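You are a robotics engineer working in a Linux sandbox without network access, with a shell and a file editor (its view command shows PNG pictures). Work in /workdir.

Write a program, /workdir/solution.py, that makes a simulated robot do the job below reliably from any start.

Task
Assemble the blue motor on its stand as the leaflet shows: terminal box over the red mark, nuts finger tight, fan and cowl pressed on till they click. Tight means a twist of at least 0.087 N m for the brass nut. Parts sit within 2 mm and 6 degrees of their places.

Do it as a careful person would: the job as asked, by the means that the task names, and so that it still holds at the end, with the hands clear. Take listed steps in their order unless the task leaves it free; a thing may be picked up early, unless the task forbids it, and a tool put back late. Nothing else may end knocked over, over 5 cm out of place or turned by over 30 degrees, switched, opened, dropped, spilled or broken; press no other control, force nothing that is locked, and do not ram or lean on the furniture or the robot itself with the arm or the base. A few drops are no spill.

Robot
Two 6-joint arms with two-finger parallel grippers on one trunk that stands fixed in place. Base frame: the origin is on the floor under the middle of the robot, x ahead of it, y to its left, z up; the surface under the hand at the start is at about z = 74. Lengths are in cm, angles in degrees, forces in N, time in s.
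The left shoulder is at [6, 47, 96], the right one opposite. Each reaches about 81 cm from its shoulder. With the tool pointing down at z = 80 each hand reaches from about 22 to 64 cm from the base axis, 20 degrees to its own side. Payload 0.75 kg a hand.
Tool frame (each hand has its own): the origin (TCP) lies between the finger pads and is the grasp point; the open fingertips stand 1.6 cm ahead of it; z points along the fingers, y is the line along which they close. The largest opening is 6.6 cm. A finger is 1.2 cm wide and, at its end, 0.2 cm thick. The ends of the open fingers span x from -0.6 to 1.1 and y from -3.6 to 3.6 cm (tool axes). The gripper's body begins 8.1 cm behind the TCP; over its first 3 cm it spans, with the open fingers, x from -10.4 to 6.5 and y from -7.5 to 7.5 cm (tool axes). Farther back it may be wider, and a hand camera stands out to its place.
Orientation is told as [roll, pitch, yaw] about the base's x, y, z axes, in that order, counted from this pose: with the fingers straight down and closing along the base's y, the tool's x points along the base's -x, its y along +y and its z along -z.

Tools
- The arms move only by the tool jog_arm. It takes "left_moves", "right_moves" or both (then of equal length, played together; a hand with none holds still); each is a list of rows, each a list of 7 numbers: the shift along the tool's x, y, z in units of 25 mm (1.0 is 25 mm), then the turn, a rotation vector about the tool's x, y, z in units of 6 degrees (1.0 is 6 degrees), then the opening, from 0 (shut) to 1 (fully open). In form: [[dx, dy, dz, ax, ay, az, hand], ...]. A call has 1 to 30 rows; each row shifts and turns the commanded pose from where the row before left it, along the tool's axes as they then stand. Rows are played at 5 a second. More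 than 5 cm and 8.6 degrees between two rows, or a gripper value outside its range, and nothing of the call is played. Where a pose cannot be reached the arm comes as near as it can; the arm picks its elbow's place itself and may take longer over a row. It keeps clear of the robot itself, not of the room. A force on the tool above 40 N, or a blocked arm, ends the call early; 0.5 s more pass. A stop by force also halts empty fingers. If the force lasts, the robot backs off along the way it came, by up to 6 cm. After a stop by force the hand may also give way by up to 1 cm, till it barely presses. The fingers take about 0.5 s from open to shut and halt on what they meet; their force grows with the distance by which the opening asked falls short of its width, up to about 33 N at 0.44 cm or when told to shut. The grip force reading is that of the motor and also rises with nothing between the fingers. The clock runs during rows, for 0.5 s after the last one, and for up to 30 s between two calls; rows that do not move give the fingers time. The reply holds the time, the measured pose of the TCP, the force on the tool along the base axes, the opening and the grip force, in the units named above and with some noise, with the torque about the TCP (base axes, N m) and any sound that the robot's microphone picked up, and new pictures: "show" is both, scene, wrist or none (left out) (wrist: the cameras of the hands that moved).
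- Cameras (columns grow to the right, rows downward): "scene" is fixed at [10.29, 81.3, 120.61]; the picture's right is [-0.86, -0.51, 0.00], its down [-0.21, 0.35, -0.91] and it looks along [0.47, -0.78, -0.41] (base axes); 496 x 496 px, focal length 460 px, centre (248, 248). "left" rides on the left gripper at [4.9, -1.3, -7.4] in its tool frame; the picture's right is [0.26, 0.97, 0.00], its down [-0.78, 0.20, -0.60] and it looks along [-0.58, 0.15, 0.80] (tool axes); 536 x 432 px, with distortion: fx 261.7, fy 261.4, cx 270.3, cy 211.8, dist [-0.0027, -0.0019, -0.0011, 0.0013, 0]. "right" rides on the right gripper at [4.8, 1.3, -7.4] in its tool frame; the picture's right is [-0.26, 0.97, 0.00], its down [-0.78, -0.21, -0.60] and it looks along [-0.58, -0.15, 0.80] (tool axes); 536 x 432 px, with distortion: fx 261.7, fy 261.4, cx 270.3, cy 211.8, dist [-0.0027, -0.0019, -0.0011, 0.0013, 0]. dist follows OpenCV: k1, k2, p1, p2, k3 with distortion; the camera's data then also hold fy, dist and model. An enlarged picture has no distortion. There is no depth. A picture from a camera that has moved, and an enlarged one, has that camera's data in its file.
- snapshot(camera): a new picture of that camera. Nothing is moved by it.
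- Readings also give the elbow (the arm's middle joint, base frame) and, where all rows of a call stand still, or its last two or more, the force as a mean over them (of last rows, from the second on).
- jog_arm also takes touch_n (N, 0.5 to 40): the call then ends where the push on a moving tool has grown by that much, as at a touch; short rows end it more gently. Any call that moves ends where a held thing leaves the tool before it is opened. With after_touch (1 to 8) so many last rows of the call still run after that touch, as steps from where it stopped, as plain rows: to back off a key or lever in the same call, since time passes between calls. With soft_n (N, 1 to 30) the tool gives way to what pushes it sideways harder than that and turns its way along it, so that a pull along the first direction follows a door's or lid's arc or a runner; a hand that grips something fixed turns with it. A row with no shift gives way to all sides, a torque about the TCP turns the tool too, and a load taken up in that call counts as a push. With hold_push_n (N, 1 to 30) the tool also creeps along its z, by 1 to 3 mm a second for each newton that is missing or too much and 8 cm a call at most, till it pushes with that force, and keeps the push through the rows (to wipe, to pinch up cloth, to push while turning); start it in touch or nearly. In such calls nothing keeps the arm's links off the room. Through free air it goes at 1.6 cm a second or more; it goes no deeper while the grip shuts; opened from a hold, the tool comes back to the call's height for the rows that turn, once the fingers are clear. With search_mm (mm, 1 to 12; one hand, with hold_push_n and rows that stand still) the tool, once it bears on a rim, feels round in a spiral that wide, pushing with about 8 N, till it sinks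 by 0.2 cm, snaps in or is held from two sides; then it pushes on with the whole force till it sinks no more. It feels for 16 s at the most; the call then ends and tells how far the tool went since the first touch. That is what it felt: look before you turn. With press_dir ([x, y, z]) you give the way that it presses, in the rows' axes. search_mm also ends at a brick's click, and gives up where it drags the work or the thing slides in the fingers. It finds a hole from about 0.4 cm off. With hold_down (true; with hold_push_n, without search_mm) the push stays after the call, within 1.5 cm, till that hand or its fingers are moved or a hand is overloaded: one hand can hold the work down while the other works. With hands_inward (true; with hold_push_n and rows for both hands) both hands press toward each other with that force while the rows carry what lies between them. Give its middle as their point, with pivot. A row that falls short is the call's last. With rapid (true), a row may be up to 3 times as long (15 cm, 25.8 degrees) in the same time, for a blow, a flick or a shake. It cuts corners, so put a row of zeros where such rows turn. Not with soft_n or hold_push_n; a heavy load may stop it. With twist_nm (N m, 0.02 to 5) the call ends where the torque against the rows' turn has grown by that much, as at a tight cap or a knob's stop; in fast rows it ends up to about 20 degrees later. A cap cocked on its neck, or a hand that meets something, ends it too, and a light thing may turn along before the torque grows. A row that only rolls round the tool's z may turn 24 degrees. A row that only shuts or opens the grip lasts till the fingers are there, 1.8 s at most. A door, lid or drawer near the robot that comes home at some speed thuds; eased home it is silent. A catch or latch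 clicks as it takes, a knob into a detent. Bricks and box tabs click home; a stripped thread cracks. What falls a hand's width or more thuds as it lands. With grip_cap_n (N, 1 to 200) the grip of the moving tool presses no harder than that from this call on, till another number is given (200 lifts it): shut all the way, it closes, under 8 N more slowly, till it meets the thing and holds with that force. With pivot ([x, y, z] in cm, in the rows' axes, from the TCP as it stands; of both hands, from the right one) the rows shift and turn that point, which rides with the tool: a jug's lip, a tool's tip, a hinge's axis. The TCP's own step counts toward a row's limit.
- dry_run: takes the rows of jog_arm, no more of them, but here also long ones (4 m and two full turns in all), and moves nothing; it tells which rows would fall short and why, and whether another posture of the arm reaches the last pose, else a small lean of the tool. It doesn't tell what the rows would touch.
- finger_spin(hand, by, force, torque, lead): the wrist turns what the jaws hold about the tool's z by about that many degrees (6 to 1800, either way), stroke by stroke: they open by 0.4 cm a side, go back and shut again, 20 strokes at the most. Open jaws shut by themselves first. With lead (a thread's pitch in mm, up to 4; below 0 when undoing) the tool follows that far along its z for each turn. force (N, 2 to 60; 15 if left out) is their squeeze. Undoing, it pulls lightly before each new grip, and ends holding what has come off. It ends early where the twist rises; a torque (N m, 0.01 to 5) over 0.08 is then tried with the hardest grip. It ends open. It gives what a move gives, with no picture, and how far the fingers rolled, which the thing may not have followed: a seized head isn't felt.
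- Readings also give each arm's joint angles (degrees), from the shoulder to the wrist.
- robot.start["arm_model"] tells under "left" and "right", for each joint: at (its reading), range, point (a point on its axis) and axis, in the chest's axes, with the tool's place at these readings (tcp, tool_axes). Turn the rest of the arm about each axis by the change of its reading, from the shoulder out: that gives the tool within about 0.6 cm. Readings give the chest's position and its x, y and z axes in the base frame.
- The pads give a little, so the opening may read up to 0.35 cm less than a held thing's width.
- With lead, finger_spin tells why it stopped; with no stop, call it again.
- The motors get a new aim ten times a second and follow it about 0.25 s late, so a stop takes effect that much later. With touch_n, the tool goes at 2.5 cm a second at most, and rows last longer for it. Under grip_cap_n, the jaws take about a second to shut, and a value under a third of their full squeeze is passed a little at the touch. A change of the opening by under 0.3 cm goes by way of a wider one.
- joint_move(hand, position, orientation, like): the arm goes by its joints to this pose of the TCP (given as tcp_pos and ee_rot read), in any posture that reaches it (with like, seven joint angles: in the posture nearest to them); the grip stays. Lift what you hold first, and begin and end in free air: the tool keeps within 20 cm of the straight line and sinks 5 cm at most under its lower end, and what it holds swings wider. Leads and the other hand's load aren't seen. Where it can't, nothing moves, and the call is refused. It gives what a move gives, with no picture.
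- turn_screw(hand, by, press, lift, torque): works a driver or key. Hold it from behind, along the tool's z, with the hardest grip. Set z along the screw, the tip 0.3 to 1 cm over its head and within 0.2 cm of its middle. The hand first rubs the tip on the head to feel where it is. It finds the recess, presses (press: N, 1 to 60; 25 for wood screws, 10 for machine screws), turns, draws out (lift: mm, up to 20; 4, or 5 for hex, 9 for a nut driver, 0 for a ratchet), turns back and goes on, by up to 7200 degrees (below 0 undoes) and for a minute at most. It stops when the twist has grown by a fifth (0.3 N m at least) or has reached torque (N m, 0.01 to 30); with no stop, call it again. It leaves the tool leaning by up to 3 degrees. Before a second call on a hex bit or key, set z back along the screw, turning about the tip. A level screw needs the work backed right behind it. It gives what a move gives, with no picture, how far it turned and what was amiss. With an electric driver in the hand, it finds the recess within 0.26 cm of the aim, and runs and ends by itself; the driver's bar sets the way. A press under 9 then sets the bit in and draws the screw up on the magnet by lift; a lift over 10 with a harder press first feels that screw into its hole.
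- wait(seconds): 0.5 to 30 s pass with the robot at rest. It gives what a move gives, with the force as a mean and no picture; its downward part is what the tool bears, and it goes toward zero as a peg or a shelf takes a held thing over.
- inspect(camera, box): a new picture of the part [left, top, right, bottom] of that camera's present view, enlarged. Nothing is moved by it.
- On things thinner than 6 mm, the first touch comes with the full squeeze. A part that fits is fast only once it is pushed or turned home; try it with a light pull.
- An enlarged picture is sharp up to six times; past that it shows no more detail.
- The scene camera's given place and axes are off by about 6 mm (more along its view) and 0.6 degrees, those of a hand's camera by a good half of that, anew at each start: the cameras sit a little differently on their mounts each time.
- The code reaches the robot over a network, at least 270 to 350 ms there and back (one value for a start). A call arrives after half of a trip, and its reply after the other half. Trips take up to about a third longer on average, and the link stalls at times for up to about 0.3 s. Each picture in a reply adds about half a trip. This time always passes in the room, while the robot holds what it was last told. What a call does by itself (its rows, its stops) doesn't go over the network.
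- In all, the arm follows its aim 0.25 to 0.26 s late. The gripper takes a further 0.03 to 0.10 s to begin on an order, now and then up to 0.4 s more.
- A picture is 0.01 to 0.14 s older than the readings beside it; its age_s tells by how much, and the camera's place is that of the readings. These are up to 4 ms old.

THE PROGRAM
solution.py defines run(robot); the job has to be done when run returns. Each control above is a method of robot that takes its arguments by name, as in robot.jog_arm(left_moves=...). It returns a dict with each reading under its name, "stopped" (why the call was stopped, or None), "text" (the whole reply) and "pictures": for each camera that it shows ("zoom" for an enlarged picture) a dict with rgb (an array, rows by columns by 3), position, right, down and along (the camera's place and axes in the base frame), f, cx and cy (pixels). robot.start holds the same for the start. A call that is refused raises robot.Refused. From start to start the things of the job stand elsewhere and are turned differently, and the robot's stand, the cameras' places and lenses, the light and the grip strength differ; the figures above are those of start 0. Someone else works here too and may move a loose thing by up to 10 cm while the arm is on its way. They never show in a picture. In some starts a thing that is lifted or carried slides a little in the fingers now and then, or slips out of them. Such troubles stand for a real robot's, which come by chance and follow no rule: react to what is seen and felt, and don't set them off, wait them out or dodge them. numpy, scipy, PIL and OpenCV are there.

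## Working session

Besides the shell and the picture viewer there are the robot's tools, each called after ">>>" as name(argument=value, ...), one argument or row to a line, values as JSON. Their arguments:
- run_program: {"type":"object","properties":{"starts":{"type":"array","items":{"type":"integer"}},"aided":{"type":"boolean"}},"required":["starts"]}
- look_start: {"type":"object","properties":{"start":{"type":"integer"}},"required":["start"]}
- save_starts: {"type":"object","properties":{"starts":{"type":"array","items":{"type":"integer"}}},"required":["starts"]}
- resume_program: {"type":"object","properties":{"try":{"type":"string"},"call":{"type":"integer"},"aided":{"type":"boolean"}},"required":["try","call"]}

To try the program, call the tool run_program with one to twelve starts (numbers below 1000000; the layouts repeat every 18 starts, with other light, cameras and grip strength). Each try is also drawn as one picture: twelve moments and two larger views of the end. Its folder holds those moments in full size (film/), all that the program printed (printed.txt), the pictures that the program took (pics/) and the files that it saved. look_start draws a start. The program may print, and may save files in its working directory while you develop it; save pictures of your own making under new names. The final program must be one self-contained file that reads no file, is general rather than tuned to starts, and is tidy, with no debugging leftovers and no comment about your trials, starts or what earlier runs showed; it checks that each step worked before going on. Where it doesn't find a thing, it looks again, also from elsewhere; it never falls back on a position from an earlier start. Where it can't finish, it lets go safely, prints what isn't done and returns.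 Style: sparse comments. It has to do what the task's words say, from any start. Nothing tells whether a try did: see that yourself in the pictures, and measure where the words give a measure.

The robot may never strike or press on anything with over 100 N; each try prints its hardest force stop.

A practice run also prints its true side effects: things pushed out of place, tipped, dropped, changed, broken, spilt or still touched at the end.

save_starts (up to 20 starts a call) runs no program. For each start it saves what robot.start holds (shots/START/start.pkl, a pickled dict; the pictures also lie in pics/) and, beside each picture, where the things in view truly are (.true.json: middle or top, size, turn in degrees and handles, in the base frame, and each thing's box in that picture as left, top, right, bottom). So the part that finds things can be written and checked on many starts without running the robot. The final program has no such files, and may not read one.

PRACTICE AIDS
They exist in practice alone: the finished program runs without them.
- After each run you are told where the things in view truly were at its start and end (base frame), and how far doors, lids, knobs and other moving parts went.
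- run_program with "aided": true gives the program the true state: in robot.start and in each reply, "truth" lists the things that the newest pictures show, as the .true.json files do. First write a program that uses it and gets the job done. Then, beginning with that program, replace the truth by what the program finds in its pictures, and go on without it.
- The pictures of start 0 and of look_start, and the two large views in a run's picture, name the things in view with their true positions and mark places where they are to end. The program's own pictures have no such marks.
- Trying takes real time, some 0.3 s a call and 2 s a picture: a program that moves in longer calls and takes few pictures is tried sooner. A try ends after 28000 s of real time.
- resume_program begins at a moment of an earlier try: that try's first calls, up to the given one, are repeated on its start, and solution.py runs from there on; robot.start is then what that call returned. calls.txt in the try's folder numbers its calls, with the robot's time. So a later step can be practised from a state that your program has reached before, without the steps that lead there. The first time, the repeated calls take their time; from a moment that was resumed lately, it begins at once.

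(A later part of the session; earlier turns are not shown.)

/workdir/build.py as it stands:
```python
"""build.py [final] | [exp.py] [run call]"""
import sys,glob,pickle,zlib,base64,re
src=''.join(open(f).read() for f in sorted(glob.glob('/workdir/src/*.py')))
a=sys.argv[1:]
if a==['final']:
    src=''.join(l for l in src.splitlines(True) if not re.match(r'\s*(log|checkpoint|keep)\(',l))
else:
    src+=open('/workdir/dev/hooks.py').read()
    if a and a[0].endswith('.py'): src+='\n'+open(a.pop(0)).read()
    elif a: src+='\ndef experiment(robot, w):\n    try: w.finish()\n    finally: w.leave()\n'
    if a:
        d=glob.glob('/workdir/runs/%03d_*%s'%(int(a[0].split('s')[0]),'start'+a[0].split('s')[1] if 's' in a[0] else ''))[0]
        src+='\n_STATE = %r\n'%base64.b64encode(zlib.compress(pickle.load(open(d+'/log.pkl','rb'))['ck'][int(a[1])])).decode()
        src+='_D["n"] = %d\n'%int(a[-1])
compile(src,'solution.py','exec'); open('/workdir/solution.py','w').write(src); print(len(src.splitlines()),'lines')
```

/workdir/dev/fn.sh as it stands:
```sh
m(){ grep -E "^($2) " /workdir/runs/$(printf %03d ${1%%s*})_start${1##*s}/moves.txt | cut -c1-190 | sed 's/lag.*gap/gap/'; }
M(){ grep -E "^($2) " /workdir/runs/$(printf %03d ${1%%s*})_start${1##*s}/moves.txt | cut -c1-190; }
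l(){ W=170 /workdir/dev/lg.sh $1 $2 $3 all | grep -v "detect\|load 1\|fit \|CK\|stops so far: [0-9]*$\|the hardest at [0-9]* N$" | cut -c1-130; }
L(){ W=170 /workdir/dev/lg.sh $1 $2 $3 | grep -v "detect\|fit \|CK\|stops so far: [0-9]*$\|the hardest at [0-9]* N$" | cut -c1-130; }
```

```bash
cd /workdir; . dev/fn.sh; M 65s270 "1[5-8][0-9]" | cut -c1-200 | head -45; sed -n 55,110p src/i_pick.py
```

```text
150 l rows 28 tcp [59.88 35.9  94.  ] lag [-0.   -1.81 -0.21 -0.05  0.07  0.21] q [ 15.  18. 100. -29.  21. 129.] gap 6.60 F [10. -3. -2.] M [0.   0.12 0.12] 
152 l rows 2 tcp [59.92 35.93 94.19] lag [ 0.02 -1.63 -0.96  0.38 -0.02 -0.55] q [ 15.  18. 100. -29.  22. 129.] gap 6.60 F [-0.  1. -4.] M [-0.12 -0.14 -0.06] 
153 l rows 15 tcp [72.33 36.07 81.6 ] lag [ 0.08 -0.41 -0.01 -1.03 -0.54  0.76] q [ 11.  51.  67. -22.  21. 120.] gap 5.10 F [-1.  0.  2.] M [0.02 0.13 0.09] 
155 l rows 16 tcp [72.7  36.05 80.38] lag [ 0.13  0.89  0.19 -1.14 -0.19  1.2 ] q [ 11.  53.  67. -26.  17. 124.] gap 4.98 F [-12.   2.  17.] M [-0.02  0.47  0.04] 
156 l rows 4 tcp [72.63 36.1  81.12] lag [ 0.01 -2.47  0.01 -0.72 -0.03  0.46] q [ 11.  52.  67. -24.  18. 122.] gap 5.10 F [ 9. -1. -5.] M [-0.01 -0.18 -0.08] 
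157 l rows 15 tcp [72.36 36.19 80.12] lag [ 0.2  -0.15 -0.21 -0.71 -0.33  0.66] q [ 11.  52.  70. -34.  14. 131.] gap 5.08 F [ 1. -1.  4.] M [0.03 0.17 0.08] 
158 l rows 12 tcp [71.76 36.04 77.45] lag [ 0.12 -0.24 -1.01 -0.47 -0.23  0.41] q [ 12.  55.  68. -28.  16. 126.] gap 5.10 F [-8.  3.  4.] M [0.09 0.13 0.05] 
159 l rows 4 tcp [72.19 35.85 77.17] lag [-0.09 -0.15 -0.97 -0.55 -0.07  0.5 ] q [ 12.  56.  67. -27.  16. 125.] gap 5.10 F [-10.   3.   5.] M [-0.07  0.   -0.05] 
160 l rows 4 tcp [72.32 35.84 77.14] lag [-0.21  0.06 -0.79 -0.7  -0.28  0.67] q [ 12.  56.  66. -27.  16. 125.] gap 5.08 F [-11.   2.   8.] M [-0.03  0.35  0.06] 
161 l rows 9 tcp [72.28 35.97 93.98] lag [-0.03 -2.08 -1.37  0.5   0.46 -0.84] q [ 12.  41.  61. -13.  36. 109.] gap 5.10 F [ 4. -0. -4.] M [-0.01 -0.15 -0.05] 
163 l rows 8 tcp [61.98 39.35 93.77] lag [-0.13 -1.85 -0.32 -0.06  0.23  0.15] q [ 5. 22. 91. 15. 31. 81.] gap 6.60 F [10. -1. -0.] M [ 0.02  0.16 -0.06] 
165 l rows 2 tcp [61.97 39.39 93.93] lag [ 0.06 -1.76 -0.89 -0.02 -0.17 -0.06] q [ 5. 22. 91. 14. 31. 82.] gap 6.60 F [-0.  0. -3.] M [-0.06 -0.03  0.07] 
166 l rows 16 tcp [73.02 35.93 81.56] lag [ 0.07 -0.33 -0.23 -0.44 -0.13  0.29] q [ 7. 55. 57. 12. 32. 86.] gap 5.10 F [ 2. -0.  3.] M [ 0.1   0.13 -0.06] 
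168 l rows 16 tcp [72.62 36.02 78.31] lag [-0.08 -0.52 -0.47 -0.52 -0.31  0.26] q [ 7. 58. 58. 14. 29. 84.] gap 5.10 F [-6.  1.  3.] M [ 0.07  0.15 -0.06] 
169 l rows 6 tcp [72.77 36.1  77.34] lag [-0.1  -0.43 -0.81 -0.54 -0.26  0.42] q [ 7. 59. 57. 14. 29. 84.] gap 5.10 F [-7.  1.  3.] M [ 0.06  0.16 -0.09] 
170 l rows 3 tcp [72.85 36.16 77.03] lag [-0.09 -0.32 -1.   -0.5  -0.17  0.33] q [ 7. 60. 56. 14. 29. 84.] gap 5.10 F [-11.  -0.   4.] M [ 0.    0.01 -0.04] 
171 l rows 3 tcp [72.95 36.18 77.03] lag [-0.05 -0.12 -1.08 -0.51 -0.13  0.35] q [ 7. 60. 56. 14. 29. 84.] gap 5.10 F [-8.  1.  4.] M [ 0.03  0.21 -0.07] 
172 l rows 3 tcp [73.09 36.2  77.01] lag [ 0.13 -0.29 -0.01 -0.42 -0.42  0.31] q [ 7. 60. 56. 14. 28. 83.] gap 5.10 F [0. 0. 6.] M [ 0.01  0.43 -0.02] 
173 l rows 3 tcp [73.08 36.21 76.99] lag [ 0.2  -0.44  0.23 -0.41 -0.33  0.28] q [ 7. 60. 56. 14. 28. 83.] gap 5.08 F [4. 1. 9.] M [ 0.08  0.53 -0.07] 
174 l rows 3 tcp [73.05 36.21 76.99] lag [ 0.24 -0.51  0.32 -0.35 -0.15  0.31] q [ 7. 60. 57. 14. 27. 83.] gap 5.04 F [7. 0. 7.] M [ 0.08  0.38 -0.05] 
175 l rows 3 tcp [73.01 36.18 76.99] lag [ 0.27 -0.47  0.33 -0.32  0.02  0.23] q [ 7. 59. 57. 14. 27. 83.] gap 5.02 F [ 9. -0.  7.] M [ 0.07  0.37 -0.04] 
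176 l rows 3 tcp [73.   36.19 76.99] lag [ 0.32 -0.37  0.39 -0.31  0.06  0.23] q [ 7. 59. 58. 14. 26. 83.] gap 5.02 F [ 8. -1.  7.] M [ 0.08  0.33 -0.07] 
177 l rows 1 tcp [72.95 36.21 76.93] lag [ 0.36 -0.35  0.25 -0.52  0.07  0.54] q [ 7. 59. 58. 14. 26. 83.] gap 3.92 F [ 7. -0.  5.] M [ 0.01  0.01 -0.01] 
178 l rows 2 tcp [72.95 36.2  76.92] lag [ 0.04 -0.65 -0.19  0.36 -0.19 -0.57] q [ 7. 59. 58. 14. 26. 83.] gap 3.92 F [5. 0. 3.] M [-0.13  0.23 -0.06] 
179 l rows 12 tcp [72.14 36.23 77.01] lag [ 0.   -1.89 -0.57  0.   -0.19  0.  ] q [ 7. 58. 58. 13. 29. 85.] gap 3.92 F [ 3. -1. -1.] M [ 0.03  0.17 -0.01] stopped in row 10 (left hand): the 
180 l rows 17 tcp [64.26 37.33 77.01] lag [ 0.01 -2.88 -0.08 -1.2  -0.33  1.51] q [ 7. 44. 88. 27. 14. 70.] gap 3.92 F [11. -2. -5.] M [ 0.    0.08 -0.13] 
184 l rows 74 tcp [39.66  5.82 78.9 ] lag [ 0.21 -0.76 -0.82 -1.56  0.45  0.63] q [  63.   56.   59.  -34.   79. -140.] gap 3.92 F [ 1. -1. -1.] M [0.11 0.19 0.13] 
186 l rows 3 tcp [39.54  6.01 78.25] lag [ 0.08 -0.75 -1.63 -1.64  0.43  0.49] q [  63.   57.   59.  -34.   80. -141.] gap 3.92 F [-6. 10. -1.] M [0.04 0.1  0.09] 
187 l rows 4 tcp [39.58  5.99 77.49] lag [ 0.11 -0.79 -1.56 -1.58  0.55  0.7 ] q [  63.   58.   59.  -34.   79. -140.] gap 3.92 F [-4.  8. -0.] M [0.12 0.17 0.18] 
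188 l rows 3 tcp [39.62  5.96 77.05] lag [ 0.11 -0.61 -1.46 -1.5   0.43  0.52] q [  63.   58.   58.  -34.   78. -140.] gap 3.92 F [-4.  8.  1.] M [0.13 0.14 0.12] 
189 l rows 3 tcp [39.65  5.92 77.03] lag [ 0.05 -0.3  -1.58 -1.24  0.28  0.48] q [  63.   59.   58.  -35.   78. -139.] gap 3.92 F [-6. 10.  5.] M [0.12 0.03 0.14] 
        for loose, swung in ((0, 0), *[(1, angle) for angle in (0, 6, -6, 13, -13, 21, -21, 30, -30, 40, -40)]):
            if abs(swung) > 6 and best[0] > (0.72 if thing.kind is WASHER else 0.6):
                break
            thing.local = frame(pinch, rot_y(swung)) @ shifted(held, -pinch)
            slip = [0.3, 0.1, 0.3, 3, 6, 6] if loose else [0.08, 0.08, 0.06, 1.5, 2, 1.5]
            thing.doubt = lever * np.square(slip) @ lever.T
            accept = self.fit(view, [thing] + self.guides(), search=min(0.8, 2 * thing.kind.height) * loose)
            log('   load', loose, swung, thing.match, thing.tint, thing.seen)
            if thing.match - 0.05 * loose > best[0] and (thing.tint > 0.4 or thing.match > 0.75):
                best = (thing.match - 0.05 * loose, thing.local, accept)
        thing.match, thing.local, accept = best
        keep(self, view, [thing] + self.motor(), 'LOAD') if not accept else None
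        if accept:
            accept()
        return accept is not None

    def draw_in(self, hand, below):
        """Draws a load toward the shoulder while it is too far out to be lifted, keeping so much room below it."""
        def clearance(pose):
            return room.round(carry(pose @ thing.local, thing.kind.cloud) + UP * (1 - below))

        thing, T = hand.load, hand.tool()
        room, step = Room(self, T[:3, 3], thing), frame(unit((hand.shoulder - T[:3, 3]) * [1, 1, 0]))
        while not hand.lifts(T, thing, 5 * below) and room.tightness(step @ T, hand.gap) < math.inf:
            if clearance(step @ T) < min(0.8, clearance(T)):
                break
            T = step @ T
        log('draw in', (T - hand.tool())[:3, 3])
        hand.line_to(T)

    def take_up(self, hand, thing, grip, grasp):
        self.grab(hand, thing, grip, grasp)
        if self.pose(thing)[2, 2] < 0.5 and not hand.lifts(hand.tool(), thing):
            self.draw_in(hand, 0)
            hand.rise(5)
            self.draw_in(hand, 1.8)
        else:
            hand.rise(2.5)
        self.see_load(hand, self.middle(thing), thing.kind.span + 1)
        log('taken', gap_to(inv(grasp), thing.local), hand.force)
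        if thing.kind is STATOR and norm(gap_to(hand.taken, thing.local)[3:]) > 4.5:
            thing.local = hand.taken
            self.land(hand)
            raise Trouble('the stator has swung in the fingers')

    def drag(self, hand, thing, grip, grasp, path):
        """Slides a thing along the bench through these poses."""
        self.grab(hand, thing, grip, grasp)
        hand.load, start, poses = None, hand.tool(), []
        held, z = inv(thing.local), start[2, 3] - 0.2
        for goal in (T @ held for T in path[1:]):
            way = gap_to(start, goal) * [1, 1, 0, 1, 1, 1]
            poses += [shifted(nudged(start, way * u), UP * (z - start[2, 3])) for u in (1 / 3, 2 / 3, 1)]
            start = goal
        hand.follow(poses)
        hand.load = thing
```

```bash
cd /workdir; grep -n "def lifts" -A10 src/*.py; grep -n "def tightness" -A25 src/*.py; grep -n "def round" -A14 src/*.py; grep -n "lifts(" src/*.py
```

```text
src/d_arm.py:183:    def lifts(self, T, load, reserve=0.0):
src/d_arm.py-184-        return self.moment(T, load.kind.weight, carry(load.local, UP * load.kind.height / 2)) < STRENGTH - reserve
src/d_arm.py-185-
src/d_arm.py-186-    def stalled(self, T, load):
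src/d_arm.py-187-        return weight_of(load) > 0.5 and not self.lifts(T, load)
src/d_arm.py-188-
src/d_arm.py-189-    def spared(self, poses, load):
src/d_arm.py-190-        """The poses, moved outward wherever the shoulder is too loaded to rise, so that the elbow lifts alone."""
src/d_arm.py-191-        result = poses[:1]
src/d_arm.py-192-        for T in poses[1:]:
src/d_arm.py-193-            lift = self.inverse(result[-1])[1]
src/h_plan.py:95:    def tightness(self, T, gap):
src/h_plan.py-96-        """A cost for the hand's being close to things at T; infinite if it meets one."""
src/h_plan.py-97-        body = min(distance_to_body(T, self.cloud), carry(T, BODY_CORNERS)[:, 2].min() - TRAY_TOP)
src/h_plan.py-98-        if body < 0.4 - self.give or (fingers := self.round(carry(T, finger_points(gap)))) < 0.05 - self.give:
src/h_plan.py-99-            return math.inf
src/h_plan.py-100-        return 4 * max(0, 0.6 - fingers) + 20 * max(0, 0.1 - fingers) + max(0, 1.5 - body)
src/h_plan.py-101-
src/h_plan.py-102-
src/h_plan.py-103-def strain(hand, T, rise, weight, give=0.0):
src/h_plan.py-104-    """A cost for the arm's posture as it comes straight down to T; infinite if it cannot."""
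src/h_plan.py-105-    top, longest, q = shifted(T, UP * rise), longest_stretch(weight), np.abs(hand.inverse(T))
src/h_plan.py-106-    cost = (np.degrees(np.arccos(np.minimum(-T[..., 2, 2], 1))) / 12 + (q[..., 3] + q[..., 5]) / 70 +
src/h_plan.py-107-            np.maximum(30 - q[..., 4], 0) / 10 + np.maximum(q[..., 5] - 135, 0) / 8 +
src/h_plan.py-108-            np.maximum(hand.stretch(top) + 1.8 - longest, 0) / 4)
src/h_plan.py-109-    longest += 3.5 * give
src/h_plan.py-110-    return np.where((T[..., 2, 2] < -0.45) & hand.reaches(top, longest) & hand.reaches(T, longest), cost, math.inf)
src/h_plan.py-111-
src/h_plan.py-112-
src/h_plan.py-113-class Seat:
src/h_plan.py-114-    """Where a part is to go. It first meets its guides `entry` higher and is let go `drop` higher."""
src/h_plan.py-115-
src/h_plan.py-116-    def __init__(self, kind, z, entry, drop=0.0, at=(0, 0), anchor='stand', turn=0, lie=np.eye(4)):
src/h_plan.py-117-        self.kind, self.point, self.entry, self.drop, self.anchor = kind, np.array([*at, z], float), entry, drop, anchor
src/h_plan.py-118-        self.turns = range(turn, turn + 360, 360 if lie[2, 2] < 1 else kind.period if kind in (STATOR, SHIELD) else 15)
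src/h_plan.py-119-        self.lie = lie
src/h_plan.py-120-
src/h_plan.py:92:    def round(self, points):
src/h_plan.py-93-        return distance_to_cylinders(points, self.solids).min()
src/h_plan.py-94-
src/h_plan.py-95-    def tightness(self, T, gap):
src/h_plan.py-96-        """A cost for the hand's being close to things at T; infinite if it meets one."""
src/h_plan.py-97-        body = min(distance_to_body(T, self.cloud), carry(T, BODY_CORNERS)[:, 2].min() - TRAY_TOP)
src/h_plan.py-98-        if body < 0.4 - self.give or (fingers := self.round(carry(T, finger_points(gap)))) < 0.05 - self.give:
src/h_plan.py-99-            return math.inf
src/h_plan.py-100-        return 4 * max(0, 0.6 - fingers) + 20 * max(0, 0.1 - fingers) + max(0, 1.5 - body)
src/h_plan.py-101-
src/h_plan.py-102-
src/h_plan.py-103-def strain(hand, T, rise, weight, give=0.0):
src/h_plan.py-104-    """A cost for the arm's posture as it comes straight down to T; infinite if it cannot."""
src/h_plan.py-105-    top, longest, q = shifted(T, UP * rise), longest_stretch(weight), np.abs(hand.inverse(T))
src/h_plan.py-106-    cost = (np.degrees(np.arccos(np.minimum(-T[..., 2, 2], 1))) / 12 + (q[..., 3] + q[..., 5]) / 70 +
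--
src/z_main.py:64:    def round_rod(self, view, washer):
src/z_main.py-65-        """Whether a washer is round its rod; halfway down will do, as the nut takes it along."""
src/z_main.py-66-        def fitted(shift, doubt, shape=None):
src/z_main.py-67-            twin = Thing(WASHER, 'stand', washer.local @ shift, doubt, shape)
src/z_main.py-68-            self.fit(view, [twin, self.stand], learn=False)()
src/z_main.py-69-            return twin
src/z_main.py-70-
src/z_main.py-71-        self.fit(view, [t for t in self.motor() if t is not washer])()
src/z_main.py-72-        level = max(fitted(frame(UP * hang), spread(0.05, 0.03 + hang / 8, 0.7 + 6 * hang, 1)).match
src/z_main.py-73-                    for hang in (0, 0.2, 0.35, 0.5))
src/z_main.py-74-        leaning = max((fitted(frame(R=rot_z(side)) @ frame([0.28, 0, 0.53], rot_y(48)), spread(0.12, 0.08, 12, 12))
src/z_main.py-75-                       for side in range(0, 360, 45)), key=lambda twin: twin.match)
src/z_main.py-76-        bare = fitted(np.eye(4), spread(0.02, 0.02, 0.1, 1), lug_hole_shape()).match
src/z_main.py-77-        log('SITS washer 0', level, leaning.match, bare)
src/z_main.py-78-        if leaning.match > max(0.7, level + 0.15) and bare < 0.85:
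src/d_arm.py:183:    def lifts(self, T, load, reserve=0.0):
src/d_arm.py:187:        return weight_of(load) > 0.5 and not self.lifts(T, load)
src/h_plan.py:263:                and (hand.lifts(poses[-1], load) or lifts.min() < lifts[-1] - 1.5))
src/h_plan.py:303:                    easy = hand.lifts(tools, Thing(STATOR, hand.name, inv(grasp)), 2 * reserve)
src/i_pick.py:78:        while not hand.lifts(T, thing, 5 * below) and room.tightness(step @ T, hand.gap) < math.inf:
src/i_pick.py:87:        if self.pose(thing)[2, 2] < 0.5 and not hand.lifts(hand.tool(), thing):
```

```bash
cd /workdir; python build.py final; python dev/lint.py; wc -l solution.py; python -c "import solution; print(solution.run)"; grep -n "#" solution.py | head -20; grep -n "open(\|truth\|pickle\|imwrite\|\.save" solution.py | head; grep -n "print(" solution.py; cp solution.py final_066.py; rm -rf /tmp/src_066; cp -r src /tmp/src_066
```

```text
2226 lines
attrs never read set()
0 long; >125: []
2226 solution.py
<function run at 0x7f4744d92ac0>
20:# ---------------------------------------------------------------- frames
95:# ---------------------------------------------------------------- shapes
215:# ---------------------------------------------------------------- the parts
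339:# Sections of a finger: z, x from, x to, y from, y to.
345:# Boxes round the gripper's body and cameras: least and greatest x, y, z.
369:LEDGES = (DECK - 0.7, DECK - 0.25, DECK, DECK + 7.2)  # where a small part may come to lie on the stand and the motor
415:# ---------------------------------------------------------------- pictures
560:# ---------------------------------------------------------------- the arms
566:DRAG = 2.5  # the upward force that the joints' friction shows while the tool sinks freely
567:STRENGTH = 120.0  # the moment, in kg cm, that a shoulder raises with ease
781:        # A tilt for which the shoulder has to rise would let the tool drop till the friction there gives.
809:                off[3:] -= hinge * min(off[3:] @ hinge, 0.5)  # a tilt that needs the shoulder to rise is put up with
856:# ---------------------------------------------------------------- what is where
858:# Unknowns of an arm: joint offsets, camera mount, sag, and play that differs from pose to pose.
1076:# ---------------------------------------------------------------- getting about
1167:# ---------------------------------------------------------------- finding things
1389:# ---------------------------------------------------------------- choosing a grasp
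1526:        if seat.kind is NUT and seat.anchor == 'stand':  # it is turned on from there
1611:            thing.match = 0  # others of its kind go first
1736:# ---------------------------------------------------------------- taking and setting down
2223:        print('The motor is assembled.')
2225:        print(f'Stopped: {trouble}. Not done:', ', '.join(seat.kind.name for seat in STEPS[fitter.done:]))
```

>>> run_program(
  starts=[289,290,291,292,293,294,295,296,297,298,299,300],
)

```text
start 289: the program ran to its end; ended at 1964 s after 1038 calls; force stops 1, the hardest at 40 N; side effects: none; picture: runs/066_start289/film.png
truly, at the start (base frame, cm): rotor middle [56.7, 37.6, 76.0], turned -174.0 degrees; spacer ring middle [32.7, 34.1, 75.9], turned -88.0 degrees; ball bearing middle [32.6, 28.1, 75.4], turned -88.0 degrees; ball bearing middle [32.8, 22.1, 75.4], turned -88.0 degrees; stator middle [56.3, -22.5, 77.3], turned -91.0 degrees; end shield middle [40.0, -12.8, 75.1], turned 5.0 degrees; run capacitor middle [32.2, 2.2, 76.6], turned 110.0 degrees; tie rod washer middle [36.5, 35.5, 76.0], turned -88.0 degrees; tie rod washer middle [36.7, 30.7, 76.0], turned -88.0 degrees; tie rod washer middle [36.9, 25.9, 76.0], turned -88.0 degrees; tie rod washer middle [37.1, 21.1, 76.0], turned -88.0 degrees; cooling fan middle [45.2, 35.8, 75.0], turned -70.0 degrees; fan cowl middle [35.9, -28.2, 76.1], turned -7.0 degrees; brass nut middle [28.5, 34.2, 75.5], turned 42.0 degrees; brass nut middle [28.7, 30.4, 75.5], turned -71.0 degrees; brass nut middle [28.9, 25.6, 75.5], turned -54.0 degrees
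truly, at the end (base frame, cm): rotor middle [44.6, 3.0, 81.5], turned 136.0 degrees; spacer ring middle [44.6, 3.0, 78.3], turned -150.0 degrees; ball bearing middle [44.6, 3.0, 78.9], turned -156.0 degrees; ball bearing middle [44.6, 3.0, 84.9], turned -93.0 degrees; stator middle [43.8, 1.5, 81.4], turned -90.0 degrees; end shield middle [44.6, 3.0, 85.4], turned -1.0 degrees; run capacitor middle [44.6, -2.8, 82.2], turned 146.0 degrees; tie rod washer middle [40.8, -0.7, 85.4], turned -119.0 degrees; tie rod washer middle [40.9, 6.7, 85.4], turned -111.0 degrees; tie rod washer middle [48.3, 6.7, 85.4], turned -119.0 degrees; tie rod washer middle [48.2, -0.7, 85.4], turned -35.0 degrees; cooling fan middle [44.6, 3.0, 87.6], turned -105.0 degrees; fan cowl middle [44.6, 3.0, 87.4], turned 33.0 degrees; brass nut middle [48.3, -0.8, 86.0], turned 126.0 degrees; brass nut middle [48.3, 6.6, 86.0], turned -55.0 degrees; brass nut middle [40.9, 6.7, 86.0], turned -76.0 degrees
The motor is assembled.

start 290: the program ran to its end; ended at 1671 s after 899 calls; force stops 0; side effects: none; picture: runs/066_start290/film.png
truly, at the start (base frame, cm): rotor middle [61.2, 18.3, 80.7], turned 150.0 degrees; spacer ring middle [38.6, 44.7, 75.9], turned -94.0 degrees; ball bearing middle [37.9, 38.7, 75.4], turned -94.0 degrees; ball bearing middle [37.5, 32.8, 75.4], turned -94.0 degrees; stator middle [52.6, -5.6, 77.3], turned -154.0 degrees; end shield middle [34.8, 6.4, 75.1], turned 174.0 degrees; run capacitor middle [32.6, -9.1, 76.6], turned 153.0 degrees; tie rod washer middle [42.5, 45.7, 76.0], turned -94.0 degrees; tie rod washer middle [42.2, 40.9, 76.0], turned -94.0 degrees; tie rod washer middle [41.9, 36.1, 76.0], turned -94.0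 degrees; tie rod washer middle [41.6, 31.3, 76.0], turned -94.0 degrees; cooling fan middle [54.5, 41.7, 75.0], turned -59.0 degrees; fan cowl middle [56.1, -22.9, 76.1], turned -41.0 degrees; brass nut middle [34.5, 46.2, 75.5], turned -94.0 degrees; brass nut middle [34.2, 41.4, 75.5], turned -77.0 degrees; brass nut middle [33.9, 36.6, 75.5], turned -60.0 degrees
truly, at the end (base frame, cm): ball bearing middle [49.6, 13.0, 78.9], turned -106.0 degrees; stator middle [48.8, 11.5, 81.4], turned -91.0 degrees; end shield middle [49.6, 13.0, 85.4], turned 179.0 degrees; run capacitor middle [49.5, 7.2, 82.2], turned -87.0 degrees; tie rod washer middle [53.2, 9.2, 85.4], turned -125.0 degrees; tie rod washer middle [45.9, 9.3, 85.4], turned -110.0 degrees; cooling fan middle [49.6, 13.0, 87.6], turned -106.0 degrees; fan cowl middle [49.6, 13.0, 87.4], turned 9.0 degrees; brass nut middle [53.3, 9.3, 86.0], turned -39.0 degrees; brass nut middle [53.3, 16.7, 86.0], turned -114.0 degrees; brass nut middle [45.9, 9.3, 86.0], turned -67.0 degrees; new brush unit middle [36.5, -43.8, 75.6], turned -82.0 degrees; new brush unit middle [36.5, -48.2, 75.6], turned -90.0 degrees; peg board middle [38.1, 38.7, 75.2], turned -94.0 degrees; spares tray middle [36.6, -46.0, 74.4], turned -86.0 degrees; rotor block middle [58.6, 28.0, 76.6], turned -90.0 degrees
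The motor is assembled.

start 291: the program ran to its end; ended at 1999 s after 1078 calls; force stops 0; side effects: none; picture: runs/066_start291/film.png
truly, at the start (base frame, cm): rotor middle [48.0, 6.9, 80.7], turned -170.0 degrees; spacer ring middle [36.7, 29.0, 75.9], turned -101.0 degrees; ball bearing middle [35.2, 23.2, 75.4], turned -101.0 degrees; ball bearing middle [34.0, 17.3, 75.4], turned -101.0 degrees; stator middle [51.8, -25.9, 77.3], turned -133.0 degrees; end shield middle [36.1, -19.9, 75.1], turned -99.0 degrees; run capacitor middle [31.4, -4.7, 76.6], turned 168.0 degrees; tie rod washer middle [40.7, 29.5, 76.0], turned -101.0 degrees; tie rod washer middle [39.7, 24.8, 76.0], turned -101.0 degrees; tie rod washer middle [38.8, 20.1, 76.0], turned -101.0 degrees; tie rod washer middle [37.9, 15.3, 76.0], turned -101.0 degrees; cooling fan middle [49.5, 26.7, 75.0], turned -112.0 degrees; fan cowl middle [36.1, -32.8, 76.1], turned -168.0 degrees; brass nut middle [32.8, 31.0, 75.5], turned -101.0 degrees; brass nut middle [31.9, 26.3, 75.5], turned -84.0 degrees; brass nut middle [33.7, 14.0, 75.5], turned -91.0 degrees
truly, at the end (base frame, cm): rotor middle [44.5, -2.1, 81.5], turned -175.0 degrees; spacer ring middle [44.6, -2.0, 78.3], turned -151.0 degrees; ball bearing middle [44.5, -2.1, 78.9], turned 177.0 degrees; ball bearing middle [44.5, -2.1, 84.9], turned -90.0 degrees; stator middle [43.7, -3.5, 81.4], turned -91.0 degrees; end shield middle [44.5, -2.0, 85.4], turned -91.0 degrees; run capacitor middle [44.5, -7.8, 82.2], turned -163.0 degrees; tie rod washer middle [40.8, -5.7, 85.4], turned -176.0 degrees; tie rod washer middle [48.2, -5.7, 85.4], turned -25.0 degrees; tie rod washer middle [40.9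, 1.6, 85.4], turned -141.0 degrees; tie rod washer middle [48.3, 1.7, 85.4], turned -115.0 degrees; cooling fan middle [44.5, -2.1, 87.6], turned -127.0 degrees; fan cowl middle [44.5, -2.0, 87.4], turned -156.0 degrees; brass nut middle [40.9, 1.7, 86.0], turned -127.0 degrees; brass nut middle [48.3, -5.7, 86.0], turned 10.0 degrees; brass nut middle [40.9, -5.7, 86.0], turned -94.0 degrees
The motor is assembled.

start 292: the program ran to its end; ended at 1930 s after 989 calls; force stops 0; side effects: none; picture: runs/066_start292/film.png
truly, at the start (base frame, cm): rotor middle [45.7, 30.3, 80.7], turned -137.0 degrees; spacer ring middle [32.2, 43.7, 75.9], turned -78.0 degrees; ball bearing middle [33.0, 37.7, 75.4], turned -78.0 degrees; ball bearing middle [34.2, 31.8, 75.4], turned -78.0 degrees; stator middle [45.7, -6.6, 77.3], turned 56.0 degrees; end shield middle [28.5, 10.2, 75.1], turned -34.0 degrees; run capacitor middle [28.4, -4.9, 76.6], turned 180.0 degrees; tie rod washer middle [35.7, 45.6, 76.0], turned -78.0 degrees; tie rod washer middle [36.7, 40.9, 76.0], turned -78.0 degrees; tie rod washer middle [37.6, 36.2, 76.0], turned -78.0 degrees; tie rod washer middle [38.6, 31.5, 76.0], turned -78.0 degrees; cooling fan middle [51.1, 41.8, 75.0], turned -102.0 degrees; fan cowl middle [54.4, -25.3, 76.1], turned -66.0 degrees; brass nut middle [27.9, 44.0, 75.5], turned -78.0 degrees; brass nut middle [28.8, 39.3, 75.5], turned -61.0 degrees; brass nut middle [29.8, 34.6, 75.5], turned -44.0 degrees
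truly, at the end (base frame, cm): rotor middle [44.5, 13.0, 81.5], turned -158.0 degrees; ball bearing middle [44.5, 13.0, 78.9], turned -90.0 degrees; stator middle [43.7, 11.5, 81.4], turned -90.0 degrees; end shield middle [44.5, 13.0, 85.4], turned 0.0 degrees; run capacitor middle [44.5, 7.2, 82.2], turned -15.0 degrees; tie rod washer middle [40.9, 16.8, 85.4], turned -94.0 degrees; fan cowl middle [44.5, 13.0, 87.4], turned -17.0 degrees; brass nut middle [40.9, 9.3, 86.0], turned -132.0 degrees; brass nut middle [40.9, 16.7, 86.0], turned -77.0 degrees; brass nut middle [48.3, 16.7, 86.0], turned -57.0 degrees; brass nut middle [48.3, 9.3, 86.0], turned -74.0 degrees; new brush unit middle [31.5, -43.8, 75.6], turned -82.0 degrees; new brush unit middle [31.5, -48.2, 75.6], turned -90.0 degrees; peg board middle [33.2, 37.7, 75.2], turned -78.0 degrees; spares tray middle [31.6, -46.0, 74.4], turned -86.0 degrees; rotor block middle [53.6, 28.0, 76.6], turned -90.0 degrees
The motor is assembled.

start 293: the program ran to its end; ended at 1999 s after 1073 calls; force stops 0; side effects: none; picture: runs/066_start293/film.png
truly, at the start (base frame, cm): rotor middle [61.3, 13.1, 80.7], turned 38.0 degrees; spacer ring middle [35.7, 32.0, 75.9], turned -79.0 degrees; ball bearing middle [36.4, 26.0, 75.4], turned -79.0 degrees; ball bearing middle [37.6, 20.1, 75.4], turned -79.0 degrees; stator middle [55.7, -8.8, 77.3], turned -154.0 degrees; end shield middle [55.4, -30.7, 75.1], turned 119.0 degrees; run capacitor middle [29.6, -7.2, 76.6], turned 4.0 degrees; tie rod washer middle [39.1, 33.9, 76.0], turned -79.0 degrees; tie rod washer middle [40.1, 29.2, 76.0], turned -79.0 degrees; tie rod washer middle [41.0, 24.5, 76.0], turned -79.0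 degrees; tie rod washer middle [42.0, 19.8, 76.0], turned -79.0 degrees; cooling fan middle [54.1, 41.9, 75.0], turned -91.0 degrees; fan cowl middle [36.4, -22.3, 76.1], turned 93.0 degrees; brass nut middle [31.3, 32.3, 75.5], turned -79.0 degrees; brass nut middle [32.2, 27.6, 75.5], turned -62.0 degrees; brass nut middle [33.2, 22.9, 75.5], turned -45.0 degrees
truly, at the end (base frame, cm): rotor middle [49.6, 8.1, 81.5], turned 20.0 degrees; ball bearing middle [49.6, 8.1, 84.9], turned -91.0 degrees; stator middle [48.7, 6.6, 81.4], turned -90.0 degrees; end shield middle [49.6, 8.1, 85.4], turned -180.0 degrees; run capacitor middle [49.6, 2.2, 82.2], turned 4.0 degrees; tie rod washer middle [45.9, 4.3, 85.4], turned -115.0 degrees; tie rod washer middle [53.3, 4.4, 85.4], turned -163.0 degrees; tie rod washer middle [45.9, 11.7, 85.4], turned -116.0 degrees; cooling fan middle [49.6, 8.1, 87.6], turned -136.0 degrees; fan cowl middle [49.6, 8.1, 87.4], turned 122.0 degrees; brass nut middle [53.3, 4.3, 86.0], turned 37.0 degrees; brass nut middle [53.3, 11.7, 86.0], turned -8.0 degrees; brass nut middle [45.9, 11.7, 86.0], turned -73.0 degrees; brass nut middle [45.9, 4.3, 86.0], turned 23.0 degrees; new brush unit middle [36.5, -48.8, 75.6], turned -82.0 degrees; new brush unit middle [36.5, -53.2, 75.6], turned -90.0 degrees
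The motor is assembled.

start 294: the program ran to its end; ended at 1884 s after 982 calls; force stops 0; side effects: none; picture: runs/066_start294/film.png
truly, at the start (base frame, cm): rotor middle [52.5, 21.7, 80.7], turned 71.0 degrees; spacer ring middle [42.0, 42.7, 75.9], turned -94.0 degrees; ball bearing middle [41.2, 36.7, 75.4], turned -94.0 degrees; ball bearing middle [40.8, 30.7, 75.4], turned -94.0 degrees; stator middle [55.9, -17.2, 77.3], turned 142.0 degrees; end shield middle [36.5, -7.2, 75.1], turned 10.0 degrees; run capacitor middle [31.0, 32.5, 76.6], turned 56.0 degrees; tie rod washer middle [45.9, 43.6, 76.0], turned -94.0 degrees; tie rod washer middle [45.5, 38.8, 76.0], turned -94.0 degrees; tie rod washer middle [45.2, 34.0, 76.0], turned -94.0 degrees; tie rod washer middle [44.9, 29.2, 76.0], turned -94.0 degrees; cooling fan middle [54.9, 46.9, 75.0], turned -89.0 degrees; fan cowl middle [33.7, -18.5, 76.1], turned -96.0 degrees; brass nut middle [37.9, 44.1, 75.5], turned -94.0 degrees; brass nut middle [37.6, 39.4, 75.5], turned -77.0 degrees; brass nut middle [37.2, 34.6, 75.5], turned -60.0 degrees
truly, at the end (base frame, cm): stator middle [48.8, 11.5, 81.4], turned -91.0 degrees; end shield middle [49.6, 13.0, 85.4], turned 89.0 degrees; run capacitor middle [49.6, 7.1, 82.2], turned 55.0 degrees; tie rod washer middle [45.9, 9.3, 85.4], turned -159.0 degrees; tie rod washer middle [53.3, 9.3, 85.4], turned -113.0 degrees; tie rod washer middle [45.9, 16.7, 85.4], turned -97.0 degrees; fan cowl middle [49.6, 13.0, 87.4], turned -74.0 degrees; brass nut middle [53.3, 9.3, 86.0], turned -99.0 degrees; brass nut middle [45.9, 16.7, 86.0], turned -116.0 degrees; brass nut middle [53.3, 16.7, 86.0], turned -49.0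 degrees; brass nut middle [45.9, 9.3, 86.0], turned -67.0 degrees; new brush unit middle [36.5, -43.8, 75.6], turned -82.0 degrees; new brush unit middle [36.5, -48.2, 75.6], turned -90.0 degrees; spares tray middle [36.6, -46.0, 74.4], turned -86.0 degrees; peg board middle [41.4, 36.7, 75.2], turned -94.0 degrees; rotor block middle [58.6, 28.0, 76.6], turned -90.0 degrees
The motor is assembled.

start 295: the program ran to its end; ended at 2017 s after 1127 calls; force stops 0; side effects: none; picture: runs/066_start295/film.png
truly, at the start (base frame, cm): rotor middle [58.3, 12.1, 80.7], turned 136.0 degrees; spacer ring middle [37.8, 36.1, 75.9], turned -92.0 degrees; ball bearing middle [37.2, 30.2, 75.4], turned -92.0 degrees; ball bearing middle [36.9, 24.2, 75.4], turned -92.0 degrees; stator middle [48.4, -12.2, 77.3], turned -169.0 degrees; end shield middle [33.1, -8.7, 75.1], turned 6.0 degrees; run capacitor middle [31.0, 10.3, 76.6], turned 88.0 degrees; tie rod washer middle [41.7, 37.2, 76.0], turned -92.0 degrees; tie rod washer middle [41.5, 32.4, 76.0], turned -92.0 degrees; tie rod washer middle [41.3, 27.6, 76.0], turned -92.0 degrees; tie rod washer middle [41.1, 22.8, 76.0], turned -92.0 degrees; cooling fan middle [53.4, 37.5, 75.0], turned -94.0 degrees; fan cowl middle [40.6, -28.7, 76.1], turned 179.0 degrees; brass nut middle [33.7, 37.5, 75.5], turned -92.0 degrees; brass nut middle [34.1, 34.1, 75.5], turned -62.0 degrees; brass nut middle [33.3, 27.9, 75.5], turned -58.0 degrees
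truly, at the end (base frame, cm): ball bearing middle [49.6, 8.1, 84.9], turned -121.0 degrees; ball bearing middle [49.6, 8.0, 78.9], turned -110.0 degrees; stator middle [48.8, 6.6, 81.4], turned -90.0 degrees; end shield middle [49.6, 8.1, 85.4], turned 0.0 degrees; run capacitor middle [49.6, 2.2, 82.2], turned 92.0 degrees; tie rod washer middle [45.8, 4.4, 85.4], turned -116.0 degrees; tie rod washer middle [53.3, 11.8, 85.4], turned -114.0 degrees; tie rod washer middle [45.9, 11.8, 85.4], turned -113.0 degrees; fan cowl middle [49.6, 8.1, 87.4], turned -157.0 degrees; brass nut middle [45.9, 11.7, 86.0], turned -130.0 degrees; brass nut middle [53.3, 4.3, 86.0], turned 24.0 degrees; brass nut middle [53.3, 11.7, 86.0], turned -67.0 degrees; brass nut middle [45.9, 4.3, 86.0], turned 22.0 degrees; new brush unit middle [36.5, -48.8, 75.6], turned -82.0 degrees; new brush unit middle [36.5, -53.2, 75.6], turned -90.0 degrees; spares tray middle [36.6, -51.0, 74.4], turned -86.0 degrees
The motor is assembled.

start 296: the program ran to its end; ended at 1894 s after 961 calls; force stops 0; side effects: none; picture: runs/066_start296/film.png
truly, at the start (base frame, cm): rotor middle [57.0, 8.4, 80.7], turned -150.0 degrees; spacer ring middle [38.6, 38.9, 75.9], turned -102.0 degrees; ball bearing middle [37.0, 33.2, 75.4], turned -102.0 degrees; ball bearing middle [35.7, 27.3, 75.4], turned -102.0 degrees; stator middle [55.6, -14.9, 77.3], turned 82.0 degrees; end shield middle [41.8, -9.9, 75.1], turned 115.0 degrees; run capacitor middle [34.5, 18.9, 76.6], turned 34.0 degrees; tie rod washer middle [42.6, 39.3, 76.0], turned -102.0 degrees; tie rod washer middle [41.6, 34.6, 76.0], turned -102.0 degrees; tie rod washer middle [40.6, 29.9,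 76.0], turned -102.0 degrees; tie rod washer middle [39.6, 25.2, 76.0], turned -102.0 degrees; cooling fan middle [52.4, 38.7, 75.0], turned -77.0 degrees; fan cowl middle [35.1, -24.8, 76.1], turned -125.0 degrees; brass nut middle [34.8, 41.0, 75.5], turned -102.0 degrees; brass nut middle [33.8, 36.3, 75.5], turned -85.0 degrees; brass nut middle [32.8, 31.6, 75.5], turned -68.0 degrees
truly, at the end (base frame, cm): ball bearing middle [44.6, 8.1, 78.9], turned -121.0 degrees; stator middle [43.8, 6.6, 81.4], turned -90.0 degrees; end shield middle [44.7, 8.0, 85.4], turned 180.0 degrees; run capacitor middle [44.6, 2.2, 82.2], turned 7.0 degrees; tie rod washer middle [40.9, 4.3, 85.4], turned -133.0 degrees; tie rod washer middle [48.3, 4.3, 85.4], turned -118.0 degrees; fan cowl middle [44.7, 8.0, 87.4], turned -95.0 degrees; brass nut middle [40.9, 11.7, 86.0], turned -133.0 degrees; brass nut middle [48.3, 4.3, 86.0], turned -160.0 degrees; brass nut middle [40.9, 4.3, 86.0], turned -69.0 degrees; brass nut middle [48.3, 11.7, 86.0], turned -67.0 degrees; new brush unit middle [31.5, -48.8, 75.6], turned -82.0 degrees; peg board middle [37.0, 33.2, 75.2], turned -102.0 degrees; new brush unit middle [31.5, -53.2, 75.6], turned -90.0 degrees; spares tray middle [31.6, -51.0, 74.4], turned -86.0 degrees; rotor block middle [53.6, 23.0, 76.6], turned -90.0 degrees
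The motor is assembled.

start 297: the program ran to its end; ended at 1918 s after 1033 calls; force stops 0; side effects: none; picture: runs/066_start297/film.png
truly, at the start (base frame, cm): rotor middle [53.3, -3.0, 80.7], turned 71.0 degrees; spacer ring middle [31.4, 33.9, 75.9], turned -85.0 degrees; ball bearing middle [31.5, 27.9, 75.4], turned -85.0 degrees; ball bearing middle [32.0, 21.9, 75.4], turned -85.0 degrees; stator middle [46.0, -21.3, 77.3], turned -143.0 degrees; end shield middle [29.2, -5.6, 75.1], turned 35.0 degrees; run capacitor middle [34.7, 4.1, 76.6], turned -177.0 degrees; tie rod washer middle [35.0, 35.4, 76.0], turned -85.0 degrees; tie rod washer middle [35.5, 30.6, 76.0], turned -85.0 degrees; tie rod washer middle [35.9, 25.9, 76.0], turned -85.0 degrees; tie rod washer middle [36.3, 21.1, 76.0], turned -85.0 degrees; cooling fan middle [44.1, 29.0, 75.0], turned -79.0 degrees; fan cowl middle [29.1, -22.0, 76.1], turned -159.0 degrees; brass nut middle [27.1, 34.7, 75.5], turned -85.0 degrees; brass nut middle [27.1, 30.7, 75.5], turned -124.0 degrees; brass nut middle [27.9, 25.2, 75.5], turned -51.0 degrees
truly, at the end (base frame, cm): rotor middle [44.7, 2.9, 81.5], turned 72.0 degrees; spacer ring middle [44.6, 2.9, 78.3], turned -99.0 degrees; ball bearing middle [44.7, 2.9, 84.9], turned -92.0 degrees; ball bearing middle [44.6, 2.9, 78.9], turned -90.0 degrees; stator middle [43.8, 1.5, 81.4], turned -90.0 degrees; end shield middle [44.7, 2.9, 85.4], turned 90.0 degrees; run capacitor middle [44.7, -2.8, 82.2], turned -117.0 degrees; tie rod washer middle [40.9, -0.7, 85.4], turned -113.0 degrees; tie rod washer middle [48.3, -0.7, 85.4], turned -38.0 degrees; tie rod washer middle [40.9, 6.7, 85.4], turned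 -112.0 degrees; tie rod washer middle [48.3, 6.6, 85.4], turned -86.0 degrees; cooling fan middle [44.7, 2.9, 87.6], turned -94.0 degrees; fan cowl middle [44.7, 2.9, 87.4], turned -133.0 degrees; brass nut middle [40.9, 6.7, 86.0], turned -72.0 degrees; brass nut middle [48.3, -0.8, 86.0], turned -173.0 degrees; brass nut middle [48.3, 6.6, 86.0], turned -32.0 degrees
The motor is assembled.

start 298: the program ran to its end; ended at 2168 s after 1193 calls; force stops 0; side effects: none; picture: runs/066_start298/film.png
truly, at the start (base frame, cm): rotor middle [55.7, -1.6, 80.7], turned 167.0 degrees; spacer ring middle [34.5, 23.4, 75.9], turned -83.0 degrees; ball bearing middle [34.8, 17.4, 75.4], turned -83.0 degrees; ball bearing middle [35.5, 11.4, 75.4], turned -83.0 degrees; stator middle [51.2, -32.4, 77.3], turned -44.0 degrees; end shield middle [33.1, -25.7, 75.1], turned 139.0 degrees; run capacitor middle [26.2, -0.3, 76.6], turned -66.0 degrees; tie rod washer middle [38.2, 25.0, 76.0], turned -83.0 degrees; tie rod washer middle [38.7, 20.3, 76.0], turned -83.0 degrees; tie rod washer middle [39.3, 15.5, 76.0], turned -83.0 degrees; tie rod washer middle [39.9, 10.7, 76.0], turned -83.0 degrees; cooling fan middle [50.4, 23.0, 75.0], turned -59.0 degrees; fan cowl middle [33.5, -43.4, 76.1], turned -47.0 degrees; brass nut middle [30.2, 24.1, 75.5], turned -83.0 degrees; brass nut middle [30.8, 19.3, 75.5], turned -66.0 degrees; brass nut middle [31.3, 14.6, 75.5], turned -49.0 degrees
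truly, at the end (base frame, cm): rotor middle [44.6, -7.0, 81.5], turned -164.0 degrees; spacer ring middle [44.5, -7.0, 78.3], turned -151.0 degrees; ball bearing middle [44.6, -7.0, 84.9], turned 176.0 degrees; ball bearing middle [44.6, -7.0, 78.9], turned -90.0 degrees; stator middle [43.8, -8.4, 81.4], turned -90.0 degrees; end shield middle [44.6, -7.0, 85.4], turned 180.0 degrees; run capacitor middle [44.7, -12.8, 82.2], turned -38.0 degrees; tie rod washer middle [40.9, -10.7, 85.4], turned 5.0 degrees; tie rod washer middle [40.9, -3.4, 85.4], turned -100.0 degrees; tie rod washer middle [48.3, -10.8, 85.4], turned 152.0 degrees; tie rod washer middle [48.3, -3.3, 85.4], turned -118.0 degrees; cooling fan middle [44.6, -7.0, 87.6], turned -114.0 degrees; fan cowl middle [44.6, -7.0, 87.4], turned -16.0 degrees; brass nut middle [48.3, -10.8, 86.0], turned -102.0 degrees; brass nut middle [48.3, -3.4, 86.0], turned -98.0 degrees; brass nut middle [40.9, -3.3, 86.0], turned -59.0 degrees
The motor is assembled.

start 299: the program ran to its end; ended at 1975 s after 1017 calls; force stops 1, the hardest at 40 N; side effects: none; picture: runs/066_start299/film.png
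truly, at the start (base frame, cm): rotor middle [52.2, 33.8, 80.7], turned -65.0 degrees; spacer ring middle [40.5, 41.8, 75.9], turned -106.0 degrees; ball bearing middle [38.5, 36.2, 75.4], turned -106.0 degrees; ball bearing middle [36.8, 30.4, 75.4], turned -106.0 degrees; stator middle [56.9, 1.2, 77.3], turned 175.0 degrees; end shield middle [36.4, 0.0, 75.1], turned -41.0 degrees; run capacitor middle [45.3, -16.6, 76.6], turned -115.0 degrees; tie rod washer middle [44.5, 41.9, 76.0], turned -106.0 degrees; tie rod washer middle [43.2, 37.3, 76.0], turned -106.0 degrees; tie rod washer middle [41.8, 32.7, 76.0], turned -106.0 degrees; tie rod washer middle [40.5, 28.1, 76.0], turned -106.0 degrees; cooling fan middle [65.3, 43.3, 75.0], turned -92.0 degrees; fan cowl middle [54.6, -16.1, 76.1], turned -11.0 degrees; brass nut middle [36.8, 44.2, 75.5], turned -106.0 degrees; brass nut middle [35.5, 39.6, 75.5], turned -89.0 degrees; brass nut middle [34.1, 35.0, 75.5], turned -72.0 degrees
truly, at the end (base frame, cm): rotor middle [49.5, 13.1, 81.5], turned -99.0 degrees; stator middle [48.7, 11.6, 81.4], turned -90.0 degrees; end shield middle [49.5, 13.1, 85.4], turned 0.0 degrees; run capacitor middle [49.5, 7.3, 82.2], turned -131.0 degrees; tie rod washer middle [53.2, 9.3, 85.4], turned -141.0 degrees; tie rod washer middle [45.9, 9.3, 85.4], turned 111.0 degrees; fan cowl middle [49.5, 13.1, 87.4], turned 41.0 degrees; brass nut middle [45.9, 9.3, 86.0], turned -126.0 degrees; brass nut middle [45.9, 16.7, 86.0], turned -116.0 degrees; brass nut middle [53.3, 9.3, 86.0], turned 24.0 degrees; brass nut middle [53.3, 16.7, 86.0], turned -51.0 degrees; new brush unit middle [36.5, -43.8, 75.6], turned -82.0 degrees; new brush unit middle [36.5, -48.2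, 75.6], turned -90.0 degrees; spares tray middle [36.6, -46.0, 74.4], turned -86.0 degrees; peg board middle [39.1, 36.1, 75.2], turned -104.0 degrees; rotor block middle [58.6, 28.0, 76.6], turned -90.0 degrees
The motor is assembled.

start 300: the program ran to its end; ended at 2030 s after 1135 calls; force stops 1, the hardest at 40 N; side effects: none; picture: runs/066_start300/film.png
truly, at the start (base frame, cm): rotor middle [58.3, 13.0, 80.7], turned 118.0 degrees; spacer ring middle [41.8, 36.5, 75.9], turned -101.0 degrees; ball bearing middle [40.3, 30.7, 75.4], turned -101.0 degrees; ball bearing middle [39.1, 22.5, 75.4], turned -15.0 degrees; stator middle [59.0, -23.9, 77.3], turned -73.0 degrees; end shield middle [42.0, -14.5, 75.1], turned 113.0 degrees; run capacitor middle [58.3, -5.8, 76.6], turned 67.0 degrees; tie rod washer middle [45.7, 37.0, 76.0], turned -101.0 degrees; tie rod washer middle [44.8, 32.3, 76.0], turned -101.0 degrees; tie rod washer middle [43.9, 27.6, 76.0], turned -101.0 degrees; tie rod washer middle [43.1, 22.9, 76.0], turned -101.0 degrees; cooling fan middle [64.8, 33.5, 75.0], turned -98.0 degrees; fan cowl middle [43.8, -30.8, 76.1], turned -51.0 degrees; brass nut middle [37.9, 38.5, 75.5], turned -101.0 degrees; brass nut middle [38.8, 27.6, 75.5], turned -83.0 degrees; brass nut middle [36.3, 30.7, 75.5], turned -120.0 degrees
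truly, at the end (base frame, cm): ball bearing middle [49.6, 8.0, 84.9], turned -121.0 degrees; ball bearing middle [49.6, 8.0, 78.9], turned -34.0 degrees; stator middle [48.7, 6.5, 81.4], turned -91.0 degrees; end shield middle [49.6, 7.9, 85.4], turned 179.0 degrees; run capacitor middle [49.5, 2.2, 82.2], turned 81.0 degrees; tie rod washer middle [45.8, 4.3, 85.4], turned -129.0 degrees; tie rod washer middle [53.2, 4.2, 85.4], turned -116.0 degrees; tie rod washer middle [53.3, 11.6, 85.4], turned -114.0 degrees; cooling fan middle [49.6, 8.0, 87.6], turned -128.0 degrees; fan cowl middle [49.6, 7.9, 87.4], turned -4.0 degrees; brass nut middle [53.3, 4.3, 86.0], turned -157.0 degrees; brass nut middle [45.9, 11.7, 86.0], turned -134.0 degrees; brass nut middle [53.3, 11.7, 86.0], turned -94.0 degrees; brass nut middle [45.9, 4.3, 86.0], turned -10.0 degrees; new brush unit middle [36.5, -48.8, 75.6], turned -82.0 degrees; new brush unit middle [36.5, -53.2, 75.6], turned -90.0 degrees
The motor is assembled.
```

```bash
cd /workdir; ls runs/066_start289 | head; head -5 runs/066_start289/calls.txt | cut -c1-300; for d in runs/066_start*; do echo "== $d"; cat $d/printed.txt | head -3; grep -n -i -o "thud[^;.]*\|crack[^;.]*\|left the[^;.]*\|leaves[^;.]*\|slip[^;.]*\|snap[^;.]*\|click[^;.]*\|passed its limit[^;.]*" $d/calls.txt | head -12; done
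```

```text
calls.txt
film
film.png
pics
printed.txt
solution.py
1 0.3 s inspect
2 1.5 s inspect
3 2.7 s inspect
4 9.2 s joint_move
5 13.7 s jog_arm
== runs/066_start289
The motor is assembled.
36:snapshot
40:snapshot
43:snapshot
46:snapshot
49:snapshot
52:snapshot
56:snapshot
72:snapshot
== runs/066_start290
The motor is assembled.
36:snapshot
41:snapshot
43:snapshot
47:snapshot
51:snapshot
55:snapshot
58:snapshot
73:snapshot
== runs/066_start291
The motor is assembled.
8:snapshot
36:snapshot
40:snapshot
43:snapshot
46:snapshot
50:snapshot
53:snapshot
56:snapshot
82:snapshot
== runs/066_start292
The motor is assembled.
8:snapshot
37:snapshot
43:snapshot
45:snapshot
49:snapshot
52:snapshot
56:snapshot
60:snapshot
75:snapshot
== runs/066_start293
The motor is assembled.
33:snapshot
39:snapshot
42:snapshot
45:snapshot
49:snapshot
53:snapshot
56:snapshot
71:snapshot
284:snapshot
== runs/066_start294
The motor is assembled.
36:snapshot
40:snapshot
43:snapshot
46:snapshot
50:snapshot
53:snapshot
56:snapshot
60:snapshot
73:snapshot
167:snapshot
912:snapshot
914:snapshot
== runs/066_start295
The motor is assembled.
33:snapshot
38:snapshot
40:snapshot
43:snapshot
47:snapshot
51:snapshot
54:snapshot
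69:snapshot
1050:snapshot
== runs/066_start296
The motor is assembled.
8:snapshot
35:snapshot
39:snapshot
45:snapshot
48:snapshot
51:snapshot
55:snapshot
58:snapshot
73:snapshot
== runs/066_start297
The motor is assembled.
33:snapshot
39:snapshot
41:snapshot
44:snapshot
47:snapshot
50:snapshot
53:snapshot
78:snapshot
== runs/066_start298
The motor is assembled.
34:snapshot
39:snapshot
41:snapshot
44:snapshot
48:snapshot
52:snapshot
55:snapshot
72:snapshot
== runs/066_start299
The motor is assembled.
8:snapshot
36:snapshot
42:snapshot
46:snapshot
49:snapshot
52:snapshot
55:snapshot
58:snapshot
62:snapshot
87:snapshot
213:snapshot
== runs/066_start300
The motor is assembled.
34:snapshot
39:snapshot
42:snapshot
45:snapshot
49:snapshot
52:snapshot
55:snapshot
70:snapshot
```

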